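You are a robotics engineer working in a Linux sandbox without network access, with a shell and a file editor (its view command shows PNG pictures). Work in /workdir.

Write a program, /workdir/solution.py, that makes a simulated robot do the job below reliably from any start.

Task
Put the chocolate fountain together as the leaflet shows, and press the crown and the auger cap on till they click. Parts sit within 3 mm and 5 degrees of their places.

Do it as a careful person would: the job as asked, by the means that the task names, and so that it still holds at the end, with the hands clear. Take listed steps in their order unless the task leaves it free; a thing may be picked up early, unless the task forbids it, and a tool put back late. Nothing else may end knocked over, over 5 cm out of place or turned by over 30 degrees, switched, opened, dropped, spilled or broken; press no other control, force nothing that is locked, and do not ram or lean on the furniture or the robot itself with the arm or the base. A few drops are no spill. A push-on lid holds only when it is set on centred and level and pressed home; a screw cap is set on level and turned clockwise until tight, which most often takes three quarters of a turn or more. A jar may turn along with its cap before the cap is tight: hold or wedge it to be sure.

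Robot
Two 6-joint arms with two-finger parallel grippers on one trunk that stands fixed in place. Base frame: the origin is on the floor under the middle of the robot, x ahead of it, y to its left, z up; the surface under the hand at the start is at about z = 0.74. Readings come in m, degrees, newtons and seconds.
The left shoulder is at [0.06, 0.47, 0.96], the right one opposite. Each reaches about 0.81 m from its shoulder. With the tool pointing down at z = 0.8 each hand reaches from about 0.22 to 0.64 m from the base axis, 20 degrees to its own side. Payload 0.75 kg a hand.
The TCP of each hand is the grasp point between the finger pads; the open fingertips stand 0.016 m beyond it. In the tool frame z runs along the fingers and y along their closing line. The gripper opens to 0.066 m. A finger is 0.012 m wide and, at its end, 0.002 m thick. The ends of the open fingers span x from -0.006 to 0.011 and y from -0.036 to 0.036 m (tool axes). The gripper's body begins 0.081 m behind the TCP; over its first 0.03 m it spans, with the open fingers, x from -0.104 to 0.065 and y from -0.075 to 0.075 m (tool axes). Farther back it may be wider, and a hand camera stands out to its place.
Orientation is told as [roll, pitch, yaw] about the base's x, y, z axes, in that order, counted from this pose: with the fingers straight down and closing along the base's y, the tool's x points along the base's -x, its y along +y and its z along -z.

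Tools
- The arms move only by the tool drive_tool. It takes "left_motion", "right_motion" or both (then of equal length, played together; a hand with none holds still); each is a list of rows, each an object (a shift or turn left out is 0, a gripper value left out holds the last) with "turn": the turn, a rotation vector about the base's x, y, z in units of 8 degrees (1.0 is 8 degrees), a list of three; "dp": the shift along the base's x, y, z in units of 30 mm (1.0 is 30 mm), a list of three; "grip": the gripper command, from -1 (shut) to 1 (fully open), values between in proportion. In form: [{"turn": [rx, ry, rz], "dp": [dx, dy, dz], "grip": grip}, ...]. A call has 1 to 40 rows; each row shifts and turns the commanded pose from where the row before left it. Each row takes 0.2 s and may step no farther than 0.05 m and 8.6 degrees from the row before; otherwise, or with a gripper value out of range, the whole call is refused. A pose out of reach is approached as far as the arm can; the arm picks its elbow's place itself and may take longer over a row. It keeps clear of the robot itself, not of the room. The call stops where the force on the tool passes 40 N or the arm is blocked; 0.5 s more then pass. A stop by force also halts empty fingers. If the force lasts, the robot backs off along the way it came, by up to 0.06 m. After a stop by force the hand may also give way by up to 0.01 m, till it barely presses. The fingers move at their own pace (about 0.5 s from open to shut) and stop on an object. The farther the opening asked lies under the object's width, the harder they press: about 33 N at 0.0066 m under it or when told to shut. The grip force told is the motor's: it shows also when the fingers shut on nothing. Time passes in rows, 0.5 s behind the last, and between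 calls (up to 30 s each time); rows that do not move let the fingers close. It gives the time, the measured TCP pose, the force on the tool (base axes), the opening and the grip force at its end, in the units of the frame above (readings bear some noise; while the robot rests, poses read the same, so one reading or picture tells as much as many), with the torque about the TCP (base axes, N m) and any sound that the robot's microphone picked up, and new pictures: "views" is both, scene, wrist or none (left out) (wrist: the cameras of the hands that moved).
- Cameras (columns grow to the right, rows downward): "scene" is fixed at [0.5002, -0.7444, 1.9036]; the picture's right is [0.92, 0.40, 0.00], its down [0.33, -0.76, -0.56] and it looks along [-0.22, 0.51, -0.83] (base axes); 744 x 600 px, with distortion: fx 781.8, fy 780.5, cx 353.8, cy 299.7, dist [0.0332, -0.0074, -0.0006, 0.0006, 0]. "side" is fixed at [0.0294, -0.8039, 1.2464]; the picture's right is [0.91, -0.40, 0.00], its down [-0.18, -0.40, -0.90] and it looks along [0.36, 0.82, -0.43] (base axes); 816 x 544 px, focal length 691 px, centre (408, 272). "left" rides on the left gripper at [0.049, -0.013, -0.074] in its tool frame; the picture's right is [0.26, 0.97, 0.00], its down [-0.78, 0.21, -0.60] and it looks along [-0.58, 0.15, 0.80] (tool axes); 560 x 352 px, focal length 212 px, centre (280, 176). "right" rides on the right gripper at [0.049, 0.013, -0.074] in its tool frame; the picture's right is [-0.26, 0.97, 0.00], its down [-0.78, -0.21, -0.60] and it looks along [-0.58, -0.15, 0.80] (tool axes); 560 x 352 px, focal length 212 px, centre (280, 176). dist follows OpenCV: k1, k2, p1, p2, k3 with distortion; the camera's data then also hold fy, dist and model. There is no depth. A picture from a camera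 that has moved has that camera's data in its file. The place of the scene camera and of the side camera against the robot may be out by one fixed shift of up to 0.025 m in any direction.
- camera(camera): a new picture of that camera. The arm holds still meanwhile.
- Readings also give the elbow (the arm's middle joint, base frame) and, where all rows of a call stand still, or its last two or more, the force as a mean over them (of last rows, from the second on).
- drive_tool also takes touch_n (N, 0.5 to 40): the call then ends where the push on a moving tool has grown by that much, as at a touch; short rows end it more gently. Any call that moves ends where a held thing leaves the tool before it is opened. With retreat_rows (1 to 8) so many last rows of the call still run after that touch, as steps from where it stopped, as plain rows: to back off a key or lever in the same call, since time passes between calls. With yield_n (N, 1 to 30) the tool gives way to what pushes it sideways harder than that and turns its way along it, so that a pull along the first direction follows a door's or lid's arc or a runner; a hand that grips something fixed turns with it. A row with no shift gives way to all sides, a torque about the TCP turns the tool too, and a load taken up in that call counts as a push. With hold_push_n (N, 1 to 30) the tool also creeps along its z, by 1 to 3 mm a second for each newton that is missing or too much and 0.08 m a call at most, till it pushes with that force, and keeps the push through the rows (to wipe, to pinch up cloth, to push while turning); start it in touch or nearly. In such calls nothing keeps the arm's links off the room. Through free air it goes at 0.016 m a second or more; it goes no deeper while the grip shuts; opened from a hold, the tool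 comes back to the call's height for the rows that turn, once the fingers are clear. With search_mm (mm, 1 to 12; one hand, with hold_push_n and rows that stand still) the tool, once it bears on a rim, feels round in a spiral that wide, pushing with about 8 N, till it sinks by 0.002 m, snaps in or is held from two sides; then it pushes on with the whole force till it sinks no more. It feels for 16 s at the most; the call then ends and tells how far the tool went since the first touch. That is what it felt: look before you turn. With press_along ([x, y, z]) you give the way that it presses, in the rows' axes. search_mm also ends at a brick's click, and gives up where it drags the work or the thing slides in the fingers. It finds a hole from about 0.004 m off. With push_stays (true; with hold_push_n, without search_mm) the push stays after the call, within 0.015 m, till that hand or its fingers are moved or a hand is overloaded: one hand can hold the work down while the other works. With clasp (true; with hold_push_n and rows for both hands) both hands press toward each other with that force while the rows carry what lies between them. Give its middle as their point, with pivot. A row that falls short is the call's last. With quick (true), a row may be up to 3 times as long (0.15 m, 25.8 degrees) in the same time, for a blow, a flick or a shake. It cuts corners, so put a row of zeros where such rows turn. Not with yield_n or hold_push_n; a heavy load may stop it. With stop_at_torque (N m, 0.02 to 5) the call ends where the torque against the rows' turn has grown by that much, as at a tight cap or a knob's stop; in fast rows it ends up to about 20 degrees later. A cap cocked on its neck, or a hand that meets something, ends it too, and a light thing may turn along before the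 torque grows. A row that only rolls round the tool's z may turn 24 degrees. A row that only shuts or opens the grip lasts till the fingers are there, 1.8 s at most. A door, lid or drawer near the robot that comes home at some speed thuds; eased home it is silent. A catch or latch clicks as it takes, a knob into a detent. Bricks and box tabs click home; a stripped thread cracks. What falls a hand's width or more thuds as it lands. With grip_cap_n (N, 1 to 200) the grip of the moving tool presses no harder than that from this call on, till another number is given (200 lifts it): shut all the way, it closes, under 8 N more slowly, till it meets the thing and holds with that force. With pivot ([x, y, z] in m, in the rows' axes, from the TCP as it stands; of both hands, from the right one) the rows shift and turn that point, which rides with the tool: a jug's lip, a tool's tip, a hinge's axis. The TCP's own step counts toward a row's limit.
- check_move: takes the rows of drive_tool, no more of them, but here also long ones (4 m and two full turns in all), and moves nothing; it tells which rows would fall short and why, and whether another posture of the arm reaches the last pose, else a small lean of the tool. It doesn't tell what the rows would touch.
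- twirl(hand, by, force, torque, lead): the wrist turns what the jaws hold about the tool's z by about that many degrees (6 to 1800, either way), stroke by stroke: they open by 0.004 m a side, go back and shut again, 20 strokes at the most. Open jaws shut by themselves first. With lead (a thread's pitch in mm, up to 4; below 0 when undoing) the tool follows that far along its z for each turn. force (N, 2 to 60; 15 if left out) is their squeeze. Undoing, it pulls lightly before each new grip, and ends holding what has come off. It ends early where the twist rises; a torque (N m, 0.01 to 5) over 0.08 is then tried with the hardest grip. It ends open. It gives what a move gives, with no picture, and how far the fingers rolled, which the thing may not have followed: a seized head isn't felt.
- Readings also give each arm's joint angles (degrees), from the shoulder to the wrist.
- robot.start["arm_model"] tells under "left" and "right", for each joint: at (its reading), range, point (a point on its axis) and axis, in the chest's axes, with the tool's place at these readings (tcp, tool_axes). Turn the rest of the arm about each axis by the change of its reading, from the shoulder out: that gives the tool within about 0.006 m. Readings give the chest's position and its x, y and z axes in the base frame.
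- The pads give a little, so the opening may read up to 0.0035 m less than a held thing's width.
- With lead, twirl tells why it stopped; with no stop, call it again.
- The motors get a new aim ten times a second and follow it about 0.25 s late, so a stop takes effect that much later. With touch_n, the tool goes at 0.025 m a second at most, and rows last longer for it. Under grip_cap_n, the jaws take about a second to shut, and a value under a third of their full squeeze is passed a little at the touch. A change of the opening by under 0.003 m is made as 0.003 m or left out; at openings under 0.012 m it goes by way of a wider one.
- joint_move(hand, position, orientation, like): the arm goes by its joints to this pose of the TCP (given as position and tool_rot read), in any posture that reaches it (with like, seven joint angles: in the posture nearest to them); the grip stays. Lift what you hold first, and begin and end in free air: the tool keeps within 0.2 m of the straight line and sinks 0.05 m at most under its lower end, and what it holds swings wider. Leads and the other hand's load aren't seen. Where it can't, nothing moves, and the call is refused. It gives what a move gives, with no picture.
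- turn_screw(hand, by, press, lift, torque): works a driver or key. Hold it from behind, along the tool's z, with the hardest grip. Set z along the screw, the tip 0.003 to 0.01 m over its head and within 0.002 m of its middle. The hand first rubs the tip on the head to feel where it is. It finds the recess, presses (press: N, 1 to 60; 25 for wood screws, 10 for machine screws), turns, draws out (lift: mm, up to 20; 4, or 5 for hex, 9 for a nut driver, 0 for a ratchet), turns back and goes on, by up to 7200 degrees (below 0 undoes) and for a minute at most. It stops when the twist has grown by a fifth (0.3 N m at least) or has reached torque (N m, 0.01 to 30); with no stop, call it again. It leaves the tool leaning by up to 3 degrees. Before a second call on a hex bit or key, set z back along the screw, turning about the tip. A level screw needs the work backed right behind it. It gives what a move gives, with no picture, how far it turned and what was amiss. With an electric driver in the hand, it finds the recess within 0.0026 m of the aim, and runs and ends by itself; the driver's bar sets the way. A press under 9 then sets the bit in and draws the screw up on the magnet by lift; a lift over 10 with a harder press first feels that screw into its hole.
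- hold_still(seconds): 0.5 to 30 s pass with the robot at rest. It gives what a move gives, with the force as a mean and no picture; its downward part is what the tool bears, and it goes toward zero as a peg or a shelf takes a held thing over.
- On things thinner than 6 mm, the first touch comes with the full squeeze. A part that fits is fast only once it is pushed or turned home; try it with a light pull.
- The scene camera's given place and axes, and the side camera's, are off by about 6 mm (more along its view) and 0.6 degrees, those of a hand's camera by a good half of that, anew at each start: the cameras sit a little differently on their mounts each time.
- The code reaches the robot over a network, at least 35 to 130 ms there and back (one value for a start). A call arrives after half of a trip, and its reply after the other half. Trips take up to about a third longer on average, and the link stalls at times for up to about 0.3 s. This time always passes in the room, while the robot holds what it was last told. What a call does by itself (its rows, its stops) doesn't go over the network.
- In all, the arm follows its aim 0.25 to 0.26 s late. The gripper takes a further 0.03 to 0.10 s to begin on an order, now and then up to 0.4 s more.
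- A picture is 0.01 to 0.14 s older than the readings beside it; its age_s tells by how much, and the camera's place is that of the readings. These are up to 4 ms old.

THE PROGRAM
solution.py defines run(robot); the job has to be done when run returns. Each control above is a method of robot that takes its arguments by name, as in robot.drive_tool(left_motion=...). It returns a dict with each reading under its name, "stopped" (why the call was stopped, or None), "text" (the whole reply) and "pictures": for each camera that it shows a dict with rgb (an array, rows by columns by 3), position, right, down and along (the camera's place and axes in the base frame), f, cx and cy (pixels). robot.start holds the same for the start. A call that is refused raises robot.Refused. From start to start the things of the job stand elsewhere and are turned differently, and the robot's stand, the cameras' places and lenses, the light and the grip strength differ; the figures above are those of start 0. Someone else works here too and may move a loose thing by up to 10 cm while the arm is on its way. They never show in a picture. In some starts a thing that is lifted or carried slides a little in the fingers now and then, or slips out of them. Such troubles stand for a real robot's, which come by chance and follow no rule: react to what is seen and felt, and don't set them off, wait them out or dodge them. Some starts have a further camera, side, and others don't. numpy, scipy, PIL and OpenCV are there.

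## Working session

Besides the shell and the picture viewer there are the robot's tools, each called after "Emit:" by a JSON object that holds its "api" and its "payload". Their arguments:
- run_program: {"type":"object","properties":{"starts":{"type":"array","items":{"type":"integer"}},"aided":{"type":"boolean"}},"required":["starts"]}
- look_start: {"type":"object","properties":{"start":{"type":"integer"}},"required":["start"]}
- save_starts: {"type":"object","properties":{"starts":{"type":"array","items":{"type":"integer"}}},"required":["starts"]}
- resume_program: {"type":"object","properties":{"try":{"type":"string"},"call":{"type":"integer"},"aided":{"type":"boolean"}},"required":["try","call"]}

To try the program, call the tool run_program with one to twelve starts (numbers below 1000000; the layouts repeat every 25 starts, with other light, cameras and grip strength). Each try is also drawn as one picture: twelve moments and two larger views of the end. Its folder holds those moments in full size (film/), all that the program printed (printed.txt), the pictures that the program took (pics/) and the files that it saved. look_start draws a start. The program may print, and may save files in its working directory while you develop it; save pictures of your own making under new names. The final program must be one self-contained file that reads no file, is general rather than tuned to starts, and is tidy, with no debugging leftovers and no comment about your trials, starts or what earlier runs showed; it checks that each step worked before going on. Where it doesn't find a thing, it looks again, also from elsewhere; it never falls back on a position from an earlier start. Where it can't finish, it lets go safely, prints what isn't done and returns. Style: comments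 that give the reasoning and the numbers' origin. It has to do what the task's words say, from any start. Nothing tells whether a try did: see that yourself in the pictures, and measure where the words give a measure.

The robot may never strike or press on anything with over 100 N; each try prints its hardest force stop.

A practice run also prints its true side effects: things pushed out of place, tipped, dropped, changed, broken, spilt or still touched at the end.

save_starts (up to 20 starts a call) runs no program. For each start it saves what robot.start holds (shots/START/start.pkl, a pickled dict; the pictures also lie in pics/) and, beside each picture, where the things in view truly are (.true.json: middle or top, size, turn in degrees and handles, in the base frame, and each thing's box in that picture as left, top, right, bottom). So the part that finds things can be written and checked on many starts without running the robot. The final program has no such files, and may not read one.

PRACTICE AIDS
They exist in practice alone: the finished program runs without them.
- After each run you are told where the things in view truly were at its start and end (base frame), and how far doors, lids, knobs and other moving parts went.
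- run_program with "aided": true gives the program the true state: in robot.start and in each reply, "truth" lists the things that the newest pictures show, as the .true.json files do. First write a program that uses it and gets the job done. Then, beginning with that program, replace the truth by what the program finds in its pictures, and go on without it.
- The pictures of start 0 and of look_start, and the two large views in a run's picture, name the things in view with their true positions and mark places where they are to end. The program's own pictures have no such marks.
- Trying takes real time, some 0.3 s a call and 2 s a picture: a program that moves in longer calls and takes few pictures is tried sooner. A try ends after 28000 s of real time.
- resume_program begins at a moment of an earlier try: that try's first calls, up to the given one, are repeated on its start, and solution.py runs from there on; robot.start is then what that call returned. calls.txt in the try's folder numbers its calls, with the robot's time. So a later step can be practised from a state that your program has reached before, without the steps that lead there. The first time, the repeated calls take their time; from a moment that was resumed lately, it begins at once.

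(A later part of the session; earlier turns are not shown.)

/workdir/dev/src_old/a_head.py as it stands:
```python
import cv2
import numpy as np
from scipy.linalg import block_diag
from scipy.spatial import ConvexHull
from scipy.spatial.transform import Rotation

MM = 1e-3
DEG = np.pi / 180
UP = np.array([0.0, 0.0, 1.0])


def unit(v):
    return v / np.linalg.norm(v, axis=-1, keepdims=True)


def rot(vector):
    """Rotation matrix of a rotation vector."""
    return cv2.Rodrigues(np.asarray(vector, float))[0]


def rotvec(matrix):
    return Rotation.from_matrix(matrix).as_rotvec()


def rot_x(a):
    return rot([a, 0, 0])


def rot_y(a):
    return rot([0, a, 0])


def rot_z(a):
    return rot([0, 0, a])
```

```bash
cd /workdir; wc -l src/*.py dev/*.py; cat src/a_head.py src/h_job.py
```

```text
    40 src/a_head.py
   377 src/b_fit.py
    50 src/c_model.py
   353 src/d_arm.py
   206 src/e_see.py
   157 src/f_room.py
   143 src/g_plan.py
   454 src/h_job.py
    28 dev/aims.py
    61 dev/ba.py
    17 dev/det1.py
    35 dev/e1.py
    55 dev/e2.py
    16 dev/e3.py
     8 dev/e4.py
   192 dev/e5.py
   197 dev/e6.py
    25 dev/e7.py
    28 dev/e8.py
    11 dev/e9.py
     6 dev/ed.py
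    31 dev/err1.py
    30 dev/err2.py
    86 dev/explib.py
    15 dev/fing0.py
    10 dev/fing1.py
    20 dev/fing2.py
    49 dev/fing3.py
    14 dev/fing4.py
    36 dev/geo.py
    51 dev/geo2.py
    19 dev/geo3.py
    44 dev/geo4.py
    15 dev/jumps.py
    13 dev/mont.py
    13 dev/pic.py
    49 dev/plan1.py
    53 dev/plan2.py
    25 dev/plan3.py
    60 dev/play.py
   124 dev/rec.py
    21 dev/slide.py
    19 dev/slide2.py
    17 dev/stat.py
    17 dev/surv.py
    20 dev/surv2.py
    12 dev/surv3.py
    10 dev/t1.py
    10 dev/t2.py
     9 dev/t3.py
    14 dev/t4.py
     7 dev/t5.py
     4 dev/t6.py
     9 dev/t7.py
     4 dev/t8.py
     7 dev/tr.py
    77 dev/vis.py
     9 dev/z1.py
    16 dev/zoom.py
  3498 total
from collections import namedtuple
from contextlib import suppress
from itertools import product

import cv2
import numpy as np
from scipy.linalg import block_diag
from scipy.spatial import ConvexHull, cKDTree
from scipy.spatial.transform import Rotation

MM = 1e-3
DEG = np.pi / 180
UP = np.array([0.0, 0.0, 1.0])


def unit(v):
    return v / np.linalg.norm(v, axis=-1, keepdims=True)


def rot(vector):
    """Rotation matrix of a rotation vector."""
    return cv2.Rodrigues(np.asarray(vector, float))[0]


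def rotvec(matrix):
    return Rotation.from_matrix(matrix).as_rotvec()


def rot_x(a):
    return rot([a, 0, 0])


def rot_y(a):
    return rot([0, a, 0])


def rot_z(a):
    return rot([0, 0, a])


# ---------------------------------------------------------------------------
# The job
# ---------------------------------------------------------------------------

# Stops from which a hand looks over its half of the table: bearing, distance from the shoulder, tilt.
FIRST_LOOK = [(12, 0.22, 0), (45, 0.24, 0), (64, 0.36, 5), (60, 0.47, 0), (58, 0.42, 30), (38, 0.33, 22), (12, 0.3, 15)]
SECOND_LOOK = [(-12, 0.25, 10), (18, 0.37, 0), (40, 0.43, 0), (50, 0.5, 15), (78, 0.45, 5), (70, 0.31, 15)]
PARKED = 15, 0.22, 1.07
# Where the idle hand may watch from: its tilt, and its distance from the fountain's axis along the fingers.
WATCH_POINTS = [(50, 0.135), (42, 0.15), (50, 0.165), (35, 0.17), (42, 0.19), (28, 0.19), (28, 0.23), (18, 0.25)]


def loosen(held, shift, turn):
    """Allow a held part to have slid and pivoted between the pads by about this much."""
    lever = np.eye(6)
    lever[:3, 3:] = np.cross(np.eye(3), held.t - PAD).T
    cov = lever @ np.diag(np.r_[shift, shift / 2, shift, [turn] * 3] ** 2) @ lever.T
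    if isinstance(held.shape, Screw):
        cov[3:, 3:] += 0.2 ** 2 * np.outer(held.R[:, 2], held.R[:, 2])
    held.expect(cov)


def leant(attitude):
    """The attitude rolled so that what was upright in the hand leans 17 degrees to the left, or as far as it can."""
    return attitude - [0, np.arcsin(min(0.7, np.sin(17 * DEG) / np.sin(attitude[0]))), 0]


class Job:
    """One hand fetches and fits a part while the other one watches from the side."""

    def __init__(self, robot):
        self.rig, self.room = Rig(robot), Room()
        self.arms = self.rig.arms
        self.arm, self.grasp, self.held = self.arms[0], None, None   # the working arm, and the part in its hand
        self.base_seen, self.needs_survey, self.done = False, True, 0

    def idle(self):
        return self.arms[self.arms.index(self.arm) - 1]

    # --- getting about

    def travel(self, arm, place, attitude, point=TCP, opening=None):
        load = self.held if arm is self.arm else None
        path, clearance = self.room.route(arm, arm.meant(point), (place, attitude), point, opening or arm.opening(), load)
        if clearance < LEAST:
            raise Trouble(f"the {arm.name} hand has no free way")
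        arm.attitude = attitude
        arm.follow(path, opening)

    def park(self, arm):
        if np.linalg.norm(arm.meant()[0] - arm.around(*PARKED)) > 0.02:
            self.travel(arm, arm.around(*PARKED), LEVEL, opening=WIDEST)

    def withdraw(self, arm):
        """From wherever a hand has ended, take it up into free air and begin anew there."""
        loaded = self.held is not None and arm is self.arm
        if not loaded and arm.where()[2] < 1.05 and self.base_seen:
            arm.grip(min(WIDEST, arm.opening() + 18 * MM))
        point = self.held.t if loaded else TCP
        arm.shift(max(0, 1.025 + 0.035 * (not loaded) - arm.where(point)[2]) * UP)
        R, t = arm.pose()
        attitude = self.level() if loaded else np.r_[min(np.arccos(-R[2, 2]), 0.7), 0, 0]
        away = (t - arm.shoulder)[:2]
        reach = np.clip(np.linalg.norm(away), *(np.array([0.22, 0.4]) + HAND * np.sin(attitude[0])))
        arm.swing(np.r_[arm.shoulder[:2] + reach * unit(away), max(t[2], 1.08)], attitude)

    # --- looking

    def survey(self):
        """Look over the table with the empty hands for the base and the loose parts; if need be, twice."""
        names = [step.name for step in STEPS[len(self.room.mounted):]]
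        if self.held:
            names.remove(self.held.name)
        z = 1.04 + 0.03 * (len(self.room.mounted) > 1)   # over the leaflets, and over the auger once that stands
        views = []
        for stops in (FIRST_LOOK, SECOND_LOOK):
            for arm in [self.idle()] if self.held else self.arms:
                arm.move(arm.around(*PARKED), LEVEL, opening=WIDEST)
                for bearing, away, tilt in stops:
                    arm.move(arm.around(bearing, away, z), np.array([tilt * DEG, 0, 0]))
                    views.append(arm.look())
                arm.move(arm.around(*PARKED), LEVEL)
            found = self.locate(views, names)
            if found and len(self.room.loose) == len(names):
                break
        if not found:
            raise Trouble("the base is not to be seen")
        self.needs_survey = False

    def locate(self, views, names):
        """Find the base and the named parts in the views, and with them the arms' offsets."""
        room, before = self.room, self.room.base.t
        self.rig.doubt = Rig.FIRST_DOUBT / (9 if self.base_seen else 1)
        if not find_base(views, room.base, room.mounted, *(([before], 0.02) if self.base_seen else ([], 0.12))):
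            room.base.t = before
            return False
        # The parts that are found at first bring the views into line, so that all can be found.
        for least, reaches in ((0.25, (6, 5, 4, 3, 2)), (0.3, (3, 2, 1.5))):
            parts = find_parts(views, names, room.fountain(), least)
            for body in parts:
                body.expect(body.cov)
            fit = Calibration(views, room.base, room.fountain() + parts, [], reaches, FAR_VIEWS)
        fit.accept()
        for body in room.loose:   # what is out of sight now stays where it was last seen
            if sum(b.name == body.name for b in parts) < names.count(body.name) and all(apart(body, b) > 0 for b in parts):
                parts.append(body)
        room.loose, self.base_seen = parts, True
        room.bare = Chart(views, *WORK_AREA).bare(0.025)
        room.widen()
        return True

    def watch(self, step, point):
        """Bring the idle hand to where it sees the part go on, clear of everything and of the working hand."""
        arm, room, attitude = self.idle(), self.room, self.arm.attitude
        path = self.arm.line(*((self.on_axis(step, z), attitude) for z in (step.over + 40, step.seat)), point)[0]
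        if step.guide == 2:
            path.append(backward(self.arm.shoulder, self.on_axis(step, step.mouth), leant(attitude), point)[0])
        working = cKDTree(np.vstack(sweep(self.arm, path, WIDEST, self.held)))
        best = ENOUGH, None, None
        for tilt, away in WATCH_POINTS:
            attitude = np.array([tilt * DEG, 0, 0])
            q, within = backward(arm.shoulder, self.on_axis(step, max(step.seat, step.mouth - 50)), attitude, away * UP)
            if within and best[0] < 20 * MM and not straight([q]):
                gap = min(room.clearance(arm, [q], WIDEST),
                          working.query(np.vstack(sweep(arm, [q], WIDEST)))[0].min() - 10 * MM)
                best = max(best, (gap, q, attitude), key=lambda option: option[0])
        if best[1] is not None:
            place = forward(arm.shoulder, best[1])[1]
            if np.linalg.norm(arm.meant()[0] - place) > 0.015:
                self.travel(arm, place, best[2], opening=WIDEST)

    def look_both(self):
        """A picture from each hand, the working one first."""
        views = [self.arm.look(), self.idle().look()]
        views[0].fingers = views[1].fingers = views[0].fingers + views[1].fingers
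        return views

    def observe(self, views, more=()):
        """Fit the fountain, these further bodies and the arms' offsets to close pictures."""
        for view in views:
            # The offsets change with the posture and the load, those of the wrist most.
            moved = min(1, np.linalg.norm(view.read - view.arm.seen_at) / 0.5) + 0.05
            joints = 6 * self.arms.index(view.arm) + np.arange(6)
            self.rig.doubt[joints, joints] += moved * np.radians([0.06, 0.1, 0.1, 0.25, 0.25, 0.25]) ** 2
            view.arm.seen_at = view.read
        self.rig.doubt[[12, 13], [12, 13]] += (0.2 * MM) ** 2
        fountain = self.room.fountain()
        fit = Calibration(views, self.room.base, fountain + list(more), self.room.loose, (8, 6, 4, 3, 2, 1.5), NEAR_VIEWS)
        if fit.support(fountain)[1] < 0.25:
            self.needs_survey = True
            raise Trouble("the fountain is not where it was")
        fit.accept()
        return fit

    def see_held(self, view, shift, turn):
        """Find the part in its hand's picture; it may have slid or pivoted between the pads."""
        held, others = self.held, self.room.fountain()
        if self.arm.opening() < (HOLDS[held.name].width - 8) * MM:
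            raise Trouble(f"the {held.name} is gone from the hand")

        def merit(fit):
            # Edges in view that the picture doesn't show count against a pose.
            found, share = fit.support()
            return found - 0.3 * found / max(share, 0.01), share, held.R, held.t

        held.parent, R, t = view.tool, held.R, held.t
        loosen(held, shift, turn)
        best = first = merit(Fit([view], [held], others, (8, 6, 4, 3, 2, 1.5)))
        # A long part may slide far down without leaving the fingers, and most of its outline stays the same.
        is_long = held.shape.height > 0.1
        if first[1] < 0.45 or is_long:
            for angle in np.arange(-32, 33, 8) * DEG if first[1] < 0.45 else [0]:
                for drop in np.arange(0, 61 if is_long else 1, 12) * MM:
                    held.R = rot_y(angle) @ R
                    held.t = PAD + rot_y(angle) @ (t - PAD) - drop * held.R[:, 2]
                    axes = view.tool.R
                    shifts = lattice((axes[:, 0], 12 * MM, MM), (axes[:, 2], 12 * MM, MM))
                    held.t = held.t + best_shift([view], held, others, shifts, blur=2.0)[0] @ axes
                    loosen(held, 2 * MM, 4 * DEG)
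                    best = max(best, merit(Fit([view], [held], others)), key=lambda tried: tried[0])
            held.R, held.t = (best if best[0] > first[0] + 8 else first)[2:]
            loosen(held, 2 * MM, 2 * DEG)

    def measure(self, shift=0.7 * MM, turn=0.7 * DEG):
        """Find out how the held part stands to the fountain."""
        views = self.look_both()
        self.see_held(views[0], shift, turn)
        self.observe(views, [self.held])

    # --- taking a part and letting go of it

    def fetch(self, step):
        """Take the step's part; first make room if the hand can't get at it."""
        if not any(body.name == step.name for body in self.room.loose):
            self.needs_survey = True
            raise Trouble(f"the {step.name} is not to be seen")
        grasp = grasp_for(self.room, self.arms, step)
        if gap_of(grasp) < ENOUGH:
            move = way_out(self.room, self.arms, step, max(LEAST, gap_of(grasp) + 2 * MM))
            if move:
                self.pick(move[0])
                self.set_down(move[1])
                grasp = grasp_for(self.room, self.arms, step)
        if grasp is None:
            self.needs_survey = True
            raise Trouble(f"no hand can get at the {step.name}")
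        self.pick(grasp)

    def pick(self, grasp):
        arm, body, room = grasp.arm, grasp.body, self.room
        self.arm, opening = arm, open_for(body.name)
        self.park(self.idle())
        self.travel(arm, grasp.hover(), grasp.attitude, PAD, opening)
        # From close by the part is found again, as this hand sees it and in case it has been moved.
        view, others = arm.look(), [other for other in room.bodies() if other is not body]
        align([view], body, others, across(21 * MM, 1.4 * MM))
        body.expect([5 * MM, 5 * MM, MM, 0.3 * DEG, 0.3 * DEG, 0.5 if isinstance(body.shape, Screw) else 1e-4])
        if Fit([view], [body], others, (4, 3, 2, 1.5)).support()[1] < 0.3:
            room.loose.remove(body)
            self.needs_survey = True
            raise Trouble(f"the {body.name} is not where it was")
        arm.settle(grasp.place(), grasp.attitude, PAD, 1.5 * MM)
        arm.grip(0)
        room.loose.remove(body)
        # The pads give by up to 3.5 mm.
        if not -6 < arm.opening() / MM - HOLDS[body.name].width < 3:
            self.needs_survey = True
            raise Trouble(f"the fingers didn't close well on the {body.name}")
        R, t = arm.pose()
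        self.grasp, self.held = grasp, Frame(R.T @ body.R, R.T @ (body.t - t), shape=body.shape)
        self.held.name = body.name
        self.held.t[1] -= (self.held.t + grasp.height * self.held.R[:, 2])[1]   # the fingers centre it
        arm.move(arm.meant(PAD)[0] + 0.04 * UP, point=PAD, step=0.012)
        self.see_held(arm.look(), 2 * MM, 3 * DEG)

    def release(self):
        """Let go and back off along the fingers.  Gives the part's frame as it was left."""
        R, t = self.arm.pose()
        body = Frame(R @ self.held.R, t + R @ self.held.t, shape=self.held.shape)
        body.name, self.held = self.held.name, None
        self.arm.grip(open_for(body.name))
        self.arm.shift(-HOVER * R[:, 2])
        return body

    def set_down(self, grasp):
        """Stand the held part on the table."""
        arm, held, spot = self.arm, self.held, grasp.body.t
        attitude = self.level() + [0, 0, grasp.attitude[2]]
        self.travel(arm, spot + 0.03 * UP, attitude, held.t)
        arm.settle(spot + 5 * MM * UP, attitude, held.t, 1.5 * MM)
        # The arm is so soft that aiming 4 mm too low presses with under 2 N.
        arm.move(spot - 4 * MM * UP, point=held.t, step=0.004, free=False)
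        body = self.release()
        self.room.loose.append(standing(body.name, np.r_[body.t[:2], self.room.base.t[2]]))

    def put_back(self):
        """Stand the held part where it came from, or else on a free spot."""
        held, home = self.held, self.grasp.body.t
        body, on_table = standing(held.name, home), home[2] < self.room.base.t[2] + 0.01
        hold = self.arm, (PAD - held.t) @ held.R[:, 2], self.level()[0], 0
        for body.t in [home] * int(on_table) + free_spots(self.room, body):
            grasp = best_grasp(self.room, [body], [hold])
            if grasp:
                return self.set_down(grasp)
        raise Trouble(f"there is no place to put the {held.name} down")

    # --- fitting a part

    def on_axis(self, step, z):
        """The place on the axis of the step's guide at this height (mm)."""
        guide = self.room.base if step.guide is None else self.room.mounted[step.guide]
        R, t = guide.world()
        return t + R[:, 2] * (self.room.base.t[2] + z * MM - t[2])

    def foot(self):
        """The height of the held part's foot over the table, in mm."""
        return (self.arm.where(self.held.t)[2] - self.room.base.t[2]) / MM

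    def level(self):
        """The hand's attitude at which the held part is upright."""
        return np.array(upright(self.held.R[:, 2]))

    def centre(self, step, z, aside, above=3 * MM):
        """Bring the held part upright and onto the axis at this height."""
        self.arm.settle(self.on_axis(step, z), self.level(), self.held.t, aside, above)

    def thread(self, step):
        """Carry the part over its guide and get it on."""
        self.travel(self.arm, self.on_axis(step, step.over + 12), self.level(), self.held.t)
        self.watch(step, self.held.t)
        self.measure(2 * MM, 2 * DEG)
        if step.over > step.mouth:
            self.centre(step, step.over + 5, 2 * MM)
        # Each move ends about a millimetre off, and the bores have no more play than that.  So the
        # part is tried a little (mm) beyond the axis, short of it and to either side, until it slips on.
        for beyond, left in ((0, 0), (0, 0), (1, 0), (-1, 0), (0, 0.8), (0, -0.8), (2, 0), (-2, 0)):
            self.centre(step, step.mouth + 6, 2.5 * MM)   # out of touch, for the guide gives way to a touch
            self.measure()
            (self.hook if step.guide == 2 else self.dip)(step, beyond, left)
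            if self.foot() < step.mouth - 2.5:
                return
        raise Trouble(f"the {step.name} doesn't go on")

    def near_mouth(self, step, beyond, left, over):
        """The place so many mm from the mouth of the step's guide, as seen from the working arm."""
        outward = unit((self.room.base.t - self.arm.shoulder) * [1, 1, 0])
        return self.on_axis(step, step.mouth + over) + (beyond * outward + left * np.cross(UP, outward)) * MM

    def dip(self, step, beyond, left):
        """Lower the part a little; if it lands on the guide's end, the soft arm presses with no more than 3 N."""
        self.arm.settle(self.near_mouth(step, beyond, left, 4), self.level(), self.held.t, 0.7 * MM)
        self.arm.move(self.near_mouth(step, beyond, left, -7), point=self.held.t, step=0.004, free=False)

    def hook(self, step, beyond, left):
        """Put a ring onto the tower, on which it has only 0.4 mm of play.

        The ring leans to the left and dips its low side past the tower's edge.
        Moved to the right, it takes the tower's top along in its hollow, as
        the tower stands loosely.  Set upright then, it is bound to be centred.
        """
        level = self.level()
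        leaning = leant(level)
        # At a quarter of the height that the lean gives its high side, the ring reaches round without resting on top.
        over = SHAPES["tower"].rz[4, 0] / MM * np.sin(level[0]) * np.sin(level[1] - leaning[1]) / 4
        self.arm.settle(self.near_mouth(step, beyond, left + 4, over), leaning, self.held.t, 1.5 * MM, 0.9 * MM)
        for aside, z, share in ((-4.5, over + 0.5, 1), (-3.5, -3.5, 0.2), (0, -7, 0)):
            self.arm.move(self.near_mouth(step, beyond, left + aside, z), level + share * (leaning - level),
                          self.held.t, step=0.003, free=False)

    def lower(self, step):
        """Let the part down to its seat in short stages; where it sticks, centre it anew."""
        stalls = 0
        while self.foot() > step.seat + 1.5 and stalls < 4:
            before = self.foot()
            goal = max(before - 12, step.seat - 5)
            self.arm.move(self.on_axis(step, goal), self.level(), self.held.t, 0.007, free=False)
            if self.foot() < step.seat + 1.5:
                break
            if before - self.foot() > 0.4 * (before - goal):
                self.arm.learn()
                continue
            stalls += 1
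            self.measure()
            if self.foot() < step.seat + 2.5:
                break
            if stalls < 4:
                self.centre(step, self.foot() + 3, 0.7 * MM, 2 * MM)
        if self.foot() > max(step.mouth - 8, step.seat + 2.5):
            raise Trouble(f"the {step.name} sticks at the top")

    def inspect(self, step, body):
        """See whether a part that has been let go sits on its seat; if it doesn't, it counts as loose again."""
        room, views, tried = self.room, self.look_both(), []
        left_at = (body.t[2] - room.base.t[2]) / MM
        body.R = rot_z(np.arctan2(body.R[1, 0] - body.R[0, 1], body.R[0, 0] + body.R[1, 1]))
        spread, level = [MM, MM, 3 * MM, 2 * DEG, 2 * DEG, 0.5 if isinstance(body.shape, Screw) else 1e-4], body.R
        for z in np.arange(step.seat, max(left_at, step.seat) + 8, 10):
            body.R, body.t = level, self.on_axis(step, z)
            body.expect(spread)
            align(views, body, room.fountain(), lattice((UP, 5 * MM, MM), ([1, 0, 0], 2 * MM, MM), ([0, 1, 0], 2 * MM, MM)))
            tried.append((Fit(views, [body], room.fountain(), (3, 2, 1.5)).support()[1], body.R, body.t))
        share, body.R, body.t = max(tried, key=lambda t: t[0])
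        if share < 0.25:
            self.needs_survey = True
            raise Trouble(f"the {step.name} is not to be seen on the fountain")
        body.parent, body.t = room.base, body.t - room.base.t
        body.expect(spread)
        self.observe(views, [body])
        if body.t[2] > (step.seat + 3.5) * MM:
            room.take_off(body)
            raise Trouble(f"the {step.name} hasn't gone down to its seat")
        # On its seat it is upright and centred but for its play.
        body.R = rot_z(np.arctan2(body.R[1, 0], body.R[0, 0]))
        body.t = np.r_[0, 0, step.seat * MM]
        body.expect([0.3 * MM] * 3 + [0.15 * DEG] * 2 + [0.2 if isinstance(body.shape, Screw) else 1e-4])
        room.mounted.append(body)

    def press(self, step):
        """Press the topmost part home with the nearer arm's empty hand; in a grip it would slide before it clicked."""
        how = PRESSES[step.name]
        arm = min(self.arms, key=lambda arm: np.linalg.norm(arm.shoulder - self.room.base.t))
        if arm is not self.arm:
            self.park(self.arm)
            self.arm = arm
        top, over = step.seat + how.height, self.on_axis(step, step.over + 28)
        # The more upright the fingers, the less the wrist gives.
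        attitudes = np.radians([[tilt, 0, 0] for tilt in how.tilts])
        attitude = max(attitudes, key=lambda attitude: backward(arm.shoulder, over + 0.01 * UP, attitude, how.point)[1])
        self.travel(arm, over, attitude, how.point, how.opening * MM)
        self.watch(step, how.point)
        self.observe(self.look_both())
        arm.settle(self.on_axis(step, top + 4), attitude, how.point, MM)
        arm.move(self.on_axis(step, top - 4), point=how.point, step=0.004, free=False)
        arm.push(how.point, 42)
        arm.move(over, point=how.point, step=0.012)
        if not self.rig.clicked:
            if step.name == "cap":   # once it has missed its catch, it clicks only when put on anew
                self.room.take_off(self.room.mounted.pop())
            raise Trouble(f"the {step.name} doesn't click")

    # --- the whole job

    def advance(self):
        """Do what is left of the next step."""
        step = STEPS[self.done]
        if self.needs_survey:
            self.survey()
        if len(self.room.mounted) == self.done:
            if self.held is None:
                self.fetch(step)
            self.thread(step)
            self.lower(step)
            self.inspect(step, self.release())
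        if step.name in PRESSES and not self.rig.clicked:
            self.press(step)
        self.done, self.rig.clicked = self.done + 1, False

    def recover(self):
        """After a trouble: note whether the part is still held, and get the hands clear."""
        if self.held and self.arm.opening() < (HOLDS[self.held.name].width - 8) * MM:
            self.held, self.needs_survey = None, True
        for arm in (self.idle(), self.arm):
            self.withdraw(arm)

    def finish(self):
        """Put back a part that is still held, take the hands away, and say what is left undone."""
        if self.done < len(STEPS):
            with suppress(Trouble):
                self.recover()
                if self.held:
                    self.put_back()
            print("Not done: " + ", ".join(step.name for step in STEPS[self.done:]) + ".")
        for arm in self.arms:
            with suppress(Trouble):
                self.park(arm)

    def work(self):
        troubles = 0
        while self.done < len(STEPS) and troubles < 8:
            try:
                if troubles or not self.base_seen:
                    self.recover()
                if self.held and troubles % 3 == 2:   # it has failed twice, so the part is taken anew
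                    self.put_back()
                self.advance()
                troubles = 0
            except Trouble as trouble:
                print(f"Step {self.done + 1}: {trouble}.")
                troubles += 1
        self.finish()


def run(robot):
    Job(robot).work()
```

```bash
cd /workdir; cat src/d_arm.py
```

```text
# ---------------------------------------------------------------------------
# The arms
# ---------------------------------------------------------------------------

# Lengths and joint ranges as in robot.start["arm_model"]; the ranges less a margin.
SHOULDER = np.array([0.06, 0.47, 0.96])
UPPER_ARM, FOREARM, HAND = np.array([0.06, 0.0, 0.30]), 0.30, 0.1998
LOWEST = np.radians([-170, -98, 6, -170, -100, -170])
HIGHEST = np.radians([170, 66, 174, 170, 121, 170])
FINGERS_DOWN = np.diag([-1.0, 1.0, -1.0])
WIDEST = 0.066
TCP = np.zeros(3)
PAD = np.array([4.3, 0, 11]) * MM   # the middle of the fingers' ends, which can close 5 mm over the table
TIP = np.array([9, 0, 16]) * MM     # their lowest corner when the hand is tilted
FLANK = np.array([11.5, 0, 5]) * MM   # on their underside, which is level at a tilt of 80 degrees
LEVEL = np.zeros(3)                 # the attitude with the fingers straight down


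class Trouble(Exception):
    """A step has not worked; the message says what was seen or felt."""


class Refusal(Trouble):
    """The robot has refused a call, and nothing has moved."""


def forward(shoulder, q):
    """Axes and place of the tool at these joint angles, and its Jacobian."""
    upper = rot_z(q[0]) @ rot_y(q[1])
    fore = upper @ rot_y(q[2] - np.pi / 2)
    wrist_axes = fore @ rot_x(q[3]) @ rot_y(q[4])
    elbow = shoulder + upper @ UPPER_ARM
    wrist = elbow + fore[:, 0] * FOREARM
    tcp = wrist + wrist_axes[:, 0] * HAND
    axes = np.array([UP, upper[:, 1], upper[:, 1], fore[:, 0], wrist_axes[:, 1], wrist_axes[:, 0]])
    levers = tcp - np.array([shoulder, shoulder, elbow, wrist, wrist, wrist])
    return wrist_axes @ rot_x(q[5]) @ rot_y(np.pi / 2), tcp, np.vstack([np.cross(axes, levers).T, axes.T])


def backward(shoulder, target, attitude, point=TCP):
    """Joint angles that bring a point of the tool to the target, and whether they are well within reach.

    The attitude is (tilt, roll, yaw): the fingers point `tilt` above straight
    down and `yaw` to the left of straight away from the shoulder.  Without
    yaw the forearm stays unrolled, so the wrist can straighten without a flip.
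    """
    tilt, roll, yaw = attitude
    axes = rot_y(-tilt) @ FINGERS_DOWN @ rot_z(roll)
    x, y, _ = target - shoulder
    aside = (axes @ point)[1] / np.hypot(x, y)
    axes = rot_z(np.arctan2(y, x) - np.arcsin(np.clip(aside, -1, 1)) + yaw) @ axes
    x, y, up = target - axes @ (point + HAND * UP) - shoulder
    out, a, b = np.hypot(x, y), np.linalg.norm(UPPER_ARM), FOREARM
    span = np.clip(np.hypot(out, up), 0.05, a + b - 2 * MM)
    upper = np.arctan2(up, out) + np.arccos((a * a + span * span - b * b) / (2 * a * span))
    fore = np.arctan2(up, out) - np.arccos((b * b + span * span - a * a) / (2 * b * span))
    lean = np.pi / 2 - upper - np.arctan2(UPPER_ARM[0], UPPER_ARM[2])
    q = np.array([np.arctan2(y, x), lean, np.pi / 2 - fore - lean, 0, np.pi / 2 + fore - tilt, roll])
    if yaw:
        W = rot_y(fore) @ rot_z(-q[0]) @ axes @ rot_y(-np.pi / 2)
        q[3:] = np.arctan2(W[1, 0], -W[2, 0]), np.arccos(W[0, 0]), np.arctan2(W[0, 1], W[0, 2])
    in_front = (target - shoulder)[:2] @ [x, y] > 0 and out > 0.13
    return q, bool(in_front and span < a + b - 12 * MM and (q > LOWEST).all() and (q < HIGHEST).all())


def straight(path, within=7 * DEG):
    """Whether the wrist is nearly straight somewhere on a path of joint angles.

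    There the least turn of the tool takes a wide roll of the forearm, and rows of poses can't be followed.
    """
    bends = np.array(path)[:, 4]
    return bends.min() < within and bends.max() > -within


def upright(axis):
    """The attitude at which this direction of the tool points up."""
    # With the fingers nearly straight down, rolling hardly moves the direction.
    roll = np.arctan2(axis[1], -axis[0]) if axis[0] < -0.15 else 0.0
    turned = rot_z(roll) @ axis
    return np.arctan2(-turned[0], -turned[2]), roll, 0.0


class Lag:
    """How far each joint comes to rest from its aim: it sags, and friction holds it back.

    Both grow with the weight that the joint bears.  The first guess (degrees)
    is a mean of step responses; a Kalman filter follows the arm at hand.
    """

    SCATTER = np.radians([0.06, 0.1, 0.1, 0.2, 0.2, 0.2])   # of where one and the same move ends

    def __init__(self):
        self.terms = np.radians([[0, 0, 0.13, 0], [0.1, 1.22, 0.27, 0.6], [0.03, 0.33, 0.4, 0],
                                 [0, 0, 0.15, 0], [0.12, 0.3, 0.23, 0], [0, 0, 0.1, 0]])
        self.cov = np.tile(np.eye(4) * (0.08 * DEG) ** 2, (6, 1, 1))

    @staticmethod
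    def factors(q, way):
        upper, fore, hand = np.sin(q[1] + 0.2), np.sin(q[1] + q[2]), np.sin(q[1] + q[2] + q[4])
        load = np.array([0, 0.8 * upper + 0.45 * fore + 0.1 * hand, fore + 0.25 * hand, 0, hand, 0])
        return np.c_[np.ones(6), load, -way, -way * abs(load)]

    def expected(self, q, way):
        return (self.factors(q, way) * self.terms).sum(1)

    def learn(self, q, way, lag, joints, travel):
        """Take in the lag of some joints; the farther the arm has come, the less its past counts."""
        factors, miss = self.factors(q, way), np.clip(lag - self.expected(q, way), -0.8 * DEG, 0.8 * DEG)
        wander = self.SCATTER * (0.45 + min(1, travel / (20 * DEG)))
        for j in range(6):
            self.cov[j] += np.diag(np.r_[wander[j], [0.01 * DEG] * 3] ** 2)
            if joints[j]:
                gain = self.cov[j] @ factors[j] / (factors[j] @ self.cov[j] @ factors[j] + self.SCATTER[j] ** 2)
                self.terms[j] += gain * miss[j]
                self.cov[j] -= np.outer(gain, factors[j] @ self.cov[j])


class Rig:
    """The robot, its newest readings, and whether it has heard a click."""

    # `doubt` is the covariance of both arms' joint offsets and of the base's place.
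    # The wrists' offsets make up most of the 2 to 6 degrees that the hands are out.
    FIRST_DOUBT = np.diag(np.r_[np.radians([0.6, 0.6, 0.6, 1.5, 1.5, 2.5] * 2), 10 * MM, 10 * MM, MM] ** 2)

    def __init__(self, robot):
        self.robot, self.reading, self.clicked = robot, dict(robot.start), False
        self.arms = [Arm(self, name) for name in SIDE]
        self.doubt = self.FIRST_DOUBT.copy()

    def call(self, tool, **arguments):
        try:
            reply = getattr(self.robot, tool)(**arguments)
        except self.robot.Refused as refusal:
            raise Refusal(f"the robot refused a call ({refusal})") from None
        self.reading.update(reply)
        self.clicked |= any(word in str(reply.get("heard")) for word in ("snap", "click"))
        return reply


class Arm:
    """One arm.  All its poses and joint angles are true ones: the readings plus the calibrated offsets."""

    # A fine move begins this far from its end, 12 mm above it, so that friction holds
    # every joint back from the same side each time.
    RUN_UP = np.radians([0.4, -0.8, -0.6, -0.8, 0.7, 0])
    # Turning back by less than a third of a joint's friction isn't worth the jolt.
    LEAST_REVERSAL = np.radians([0.05, 0.28, 0.13, 0.05, 0.08, 0.05])
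    SOFTNESS = np.radians([0.3, 0.3, 0.17, 0.5, 0.52, 0.5])   # per N m, from pressing on the table

    def __init__(self, rig, name):
        self.rig, self.name, side = rig, name, SIDE[name]
        self.shoulder = SHOULDER * [1, -side, 1]
        self.mirror = np.array([side, 1, 1, side, 1, side])
        self.offset = np.zeros(6)
        self.lag, self.way = Lag(), np.zeros(6)   # way: the sense in which each joint last turned
        self.run = np.zeros(6)                    # and how far it has turned in that sense
        self.goal = self.joints()                 # where the last move was meant to end
        self.aim = self.joints()                  # the commanded joint angles, as the robot counts them
        self.attitude, self.seen_at = LEVEL, self.joints()
        self.mount = self.find_mount()

    def find_mount(self):
        """Where the camera sits on the hand: the fingers' outlines in the first picture tell."""
        side = SIDE[self.name]
        along, right = unit(np.array([-0.577, -side * 0.153, 0.802])), np.array([-side * 0.256, 0.967, 0])
        right = unit(right - along * (right @ along))
        mount = Frame(np.c_[right, np.cross(along, right), along], [0.0485, side * 0.013, -0.0743],
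                      spread=[3.5 * MM] * 3 + [0.25 * DEG] * 3)
        view = View(self.rig.reading["pictures"][self.name], mount)
        lines = FINGER_LINES + [0, self.opening() / 2 / MM, 0]
        tips = Frame(shape=Block(FINGER_BLADE, np.vstack([lines, lines * [1, -1, 1]])))
        shifts = lattice(([1, 0, 0], 11 * MM, MM), ([0, 1, 0], 11 * MM, MM), (UP, 9 * MM, 3 * MM))
        mount.t = mount.t - best_shift([view], tips, [], shifts, blur=2.0)[0]
        Fit([view], [tips])
        return mount.R, mount.t

    def around(self, bearing, away, z):
        """The place this far from the shoulder, so many degrees from straight ahead towards the other arm."""
        bearing *= DEG * SIDE[self.name]
        return np.r_[self.shoulder[:2] + away * np.array([np.cos(bearing), np.sin(bearing)]), z]

    def opening(self):
        return self.rig.reading[self.name + "_grip_width"]

    def joints(self):
        """The joint angles; the position reading is finer than theirs and sharpens them."""
        q = np.radians(np.delete(self.rig.reading[self.name + "_joint angles"], 2)) * self.mirror
        _, tcp, J = forward(self.shoulder, q)
        return q + np.linalg.pinv(J[:3]) @ (self.rig.reading[self.name + "_position"] - tcp) + self.offset

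    def pose(self):
        return forward(self.shoulder, self.joints())[:2]

    def where(self, point=TCP):
        R, t = self.pose()
        return t + R @ point

    def meant(self, point=TCP):
        """Where the last move was meant to leave a point of the tool, and in what attitude."""
        R, t, _ = forward(self.shoulder, self.goal)
        return t + R @ point, self.attitude

    def order(self, tool, **arguments):
        """Make a call that moves this arm; if it ends early, go on from where the arm is."""
        reply = self.rig.call(tool, **arguments)
        why = reply.get("stopped") or ("out of reach" in reply["text"] and "out of reach")
        if why:
            self.goal, self.way = self.joints(), np.zeros(6)
            self.aim = self.goal - self.offset
            raise Trouble(f"the {self.name} arm was stopped ({why})")

    def jump(self, aim):
        """Aim at these joint angles by a move of the joints; after this the robot's aim is known exactly."""
        R, t, _ = forward(self.shoulder, aim)
        self.order("joint_move", hand=self.name, position=t.tolist(),
                   orientation=Rotation.from_matrix(R @ FINGERS_DOWN).as_euler("xyz", degrees=True).tolist(),
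                   like=np.insert(np.degrees(aim * self.mirror), 2, 0).tolist())
        self.aim = aim

    def swing(self, place, attitude):
        """Go by the joints through free air, from whatever posture the arm is in."""
        start, end = self.joints(), backward(self.shoulder, place, attitude)[0]
        for self.goal in np.linspace(start, end, 2 + int(abs(end - start).max() / (40 * DEG)))[1:]:
            self.jump(self.goal - self.offset)
        self.attitude, self.way = attitude, np.zeros(6)

    def send(self, rows):
        for first in range(0, len(rows), 40):
            self.order("drive_tool", **{self.name + "_motion": rows[first:first + 40]})

    def drive(self, aims, opening=None):
        """Take the aim through these joint angles."""
        rows = [] if opening is None else [{"grip": float(np.clip(2 * opening / WIDEST - 1, -1, 1))}]
        for aim in aims:
            if straight([self.aim, aim]):
                self.send(rows)
                rows = []
                with suppress(Refusal):   # close to the work the robot may take rows only
                    self.jump(aim)
                    continue
            (R, t, _), (next_R, next_t, _) = forward(self.shoulder, self.aim), forward(self.shoulder, aim)
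            shift, turn = (next_t - t) / 0.03, rotvec(next_R @ R.T) / (8 * DEG)
            parts = 1 + int(max(np.linalg.norm(shift) / 1.4, np.linalg.norm(turn)))   # within a row's limits
            rows += [{"dp": (shift / parts).tolist(), "turn": (turn / parts).tolist()} for _ in range(parts)]
            self.aim = aim
        self.send(rows)

    def follow(self, path, opening=None, free=True):
        """Take the joints along a path, aiming ahead of it by what they are going to lag.

        `free` says that the path ends in free air, so that its end shows the lag.
        """
        start, aim, aims = self.goal, self.aim, []
        for q in path:
            change, way = abs(q - self.goal), np.sign(q - self.goal)
            moves = change > np.where(way == self.way, 0.02 * DEG, self.LEAST_REVERSAL)
            self.run = np.where(moves, np.where(way == self.way, self.run, 0) + change, self.run)
            self.way, self.goal = np.where(moves, way, self.way), np.where(moves, q, self.goal)
            aim = np.where(moves, q - self.offset - self.lag.expected(q, self.way), aim)
            aims.append(aim)
        self.drive(aims, opening)
        if np.linalg.norm(self.where() - self.meant()[0]) > 0.04:
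            self.goal = self.joints()
            raise Trouble(f"the {self.name} arm didn't get to where it was sent")
        if free and abs(self.joints() - self.goal).max() > 7 * DEG:   # the robot has chosen another posture
            self.jump(self.aim)
        elif free:
            self.learn(abs(self.goal - start).max())

    def learn(self, travel=0.0):
        """Note how far those joints lag that have just made a steady move."""
        self.lag.learn(self.goal, self.way, self.joints() - self.offset - self.aim, self.run > 0.35 * DEG, travel)
        self.run = np.zeros(6)

    def line(self, start, end, point=TCP, step=0.025):
        """Joint angles from one (place, attitude) round the shoulder to another, and whether the arm can follow."""
        ends = []
        for place, attitude in (start, end):
            x, y, _ = place - self.shoulder
            ends.append(np.r_[np.arctan2(y, x), np.hypot(x, y), place[2], attitude])
        change = ends[1] - ends[0]
        length = np.linalg.norm(change[:3] * [max(ends[0][1], ends[1][1]), 1, 1])
        turn = np.hypot(change[3], abs(change[[0, 4, 5]]).sum())
        path, good = [], True
        for share in np.linspace(0, 1, 2 + int(max(length / step, turn / (4.5 * DEG)))):
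            bearing, away, z, *attitude = ends[0] + share * change
            place = np.r_[self.shoulder[:2] + away * np.array([np.cos(bearing), np.sin(bearing)]), z]
            q, within = backward(self.shoulder, place, attitude, point)
            good = good and within and (not path or abs(q - path[-1]).max() < 14 * DEG)
            path.append(q)
        return path[1:], good

    def move(self, target, attitude=None, point=TCP, step=0.025, **options):
        """Take a point of the tool to the target, by `step` in each fifth of a second."""
        start = self.meant(point)
        self.attitude = self.attitude if attitude is None else attitude
        self.follow(self.line(start, (target, self.attitude), point, step)[0], **options)

    def shift(self, by):
        """Move the tool in a straight line without turning it, as far as the arm reaches."""
        q, path = self.goal, []
        R, t, _ = forward(self.shoulder, q)
        for share in np.linspace(0, 1, 2 + int(np.linalg.norm(by) / 0.012))[1:]:
            for _ in range(4):
                now_R, now_t, J = forward(self.shoulder, q)
                miss = np.r_[t + share * by - now_t, rotvec(R @ now_R.T)]
                q = np.clip(q + J.T @ np.linalg.solve(J @ J.T + 0.04 ** 2 * np.eye(6), miss), LOWEST, HIGHEST)
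            path.append(q)
        self.follow(path)

    def settle(self, target, attitude, point, aside, above=2 * MM):
        """Come down onto the target, again and again till the readings put the point this near to it."""
        path = self.line(self.meant(point), (target, attitude), point, 0.012)[0]
        self.attitude, end = attitude, path[-1]
        for _ in range(5):
            landing = [end + share * self.RUN_UP for share in (1, 0.7, 0.45, 0.2, 0)]
            self.follow([q + self.RUN_UP for q in path] + landing)
            path, miss = [end], target - self.where(point)
            if np.hypot(miss[0], miss[1]) < aside and abs(miss[2]) < above:
                break

    def push(self, point, most):
        """Press straight down with a point of the tool that is in touch, ever harder till a click; then ease off.

        Each joint is aimed past its angle by what it yields under its share of
        the force.  Were they just aimed lower, the hand would shove sideways
        and tip the work.  The shoulder leads; the others are held where they are.
        """
        touch, rest = self.joints(), self.aim
        R, _, J = forward(self.shoulder, touch)
        yields = -self.SOFTNESS * (J[2] + np.cross(J[3:].T, R @ point)[:, 2])
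        correction = np.zeros(6)
        with suppress(Trouble):   # at 40 N the robot stops and eases off by itself
            for force in np.arange(3, most + 1, 3):
                self.drive([rest + force * yields + correction])
                if self.rig.clicked:
                    break
                correction -= 0.7 * (self.joints() - touch) * [1, 0, 1, 1, 1, 0]
            self.drive(np.linspace(self.aim, rest, 5)[1:])

    def grip(self, opening):
        self.drive([self.aim] * 2, opening)

    def look(self):
        """A picture from the hand."""
        picture = self.rig.call("camera", camera=self.name)["pictures"][self.name]
        tool = Frame(*self.pose())
        view = View(picture, Frame(*self.mount, parent=tool))
        view.arm, view.tool, view.fingers = self, tool, fingers(tool, self.opening())
        view.read = self.joints() - self.offset
        return view
```

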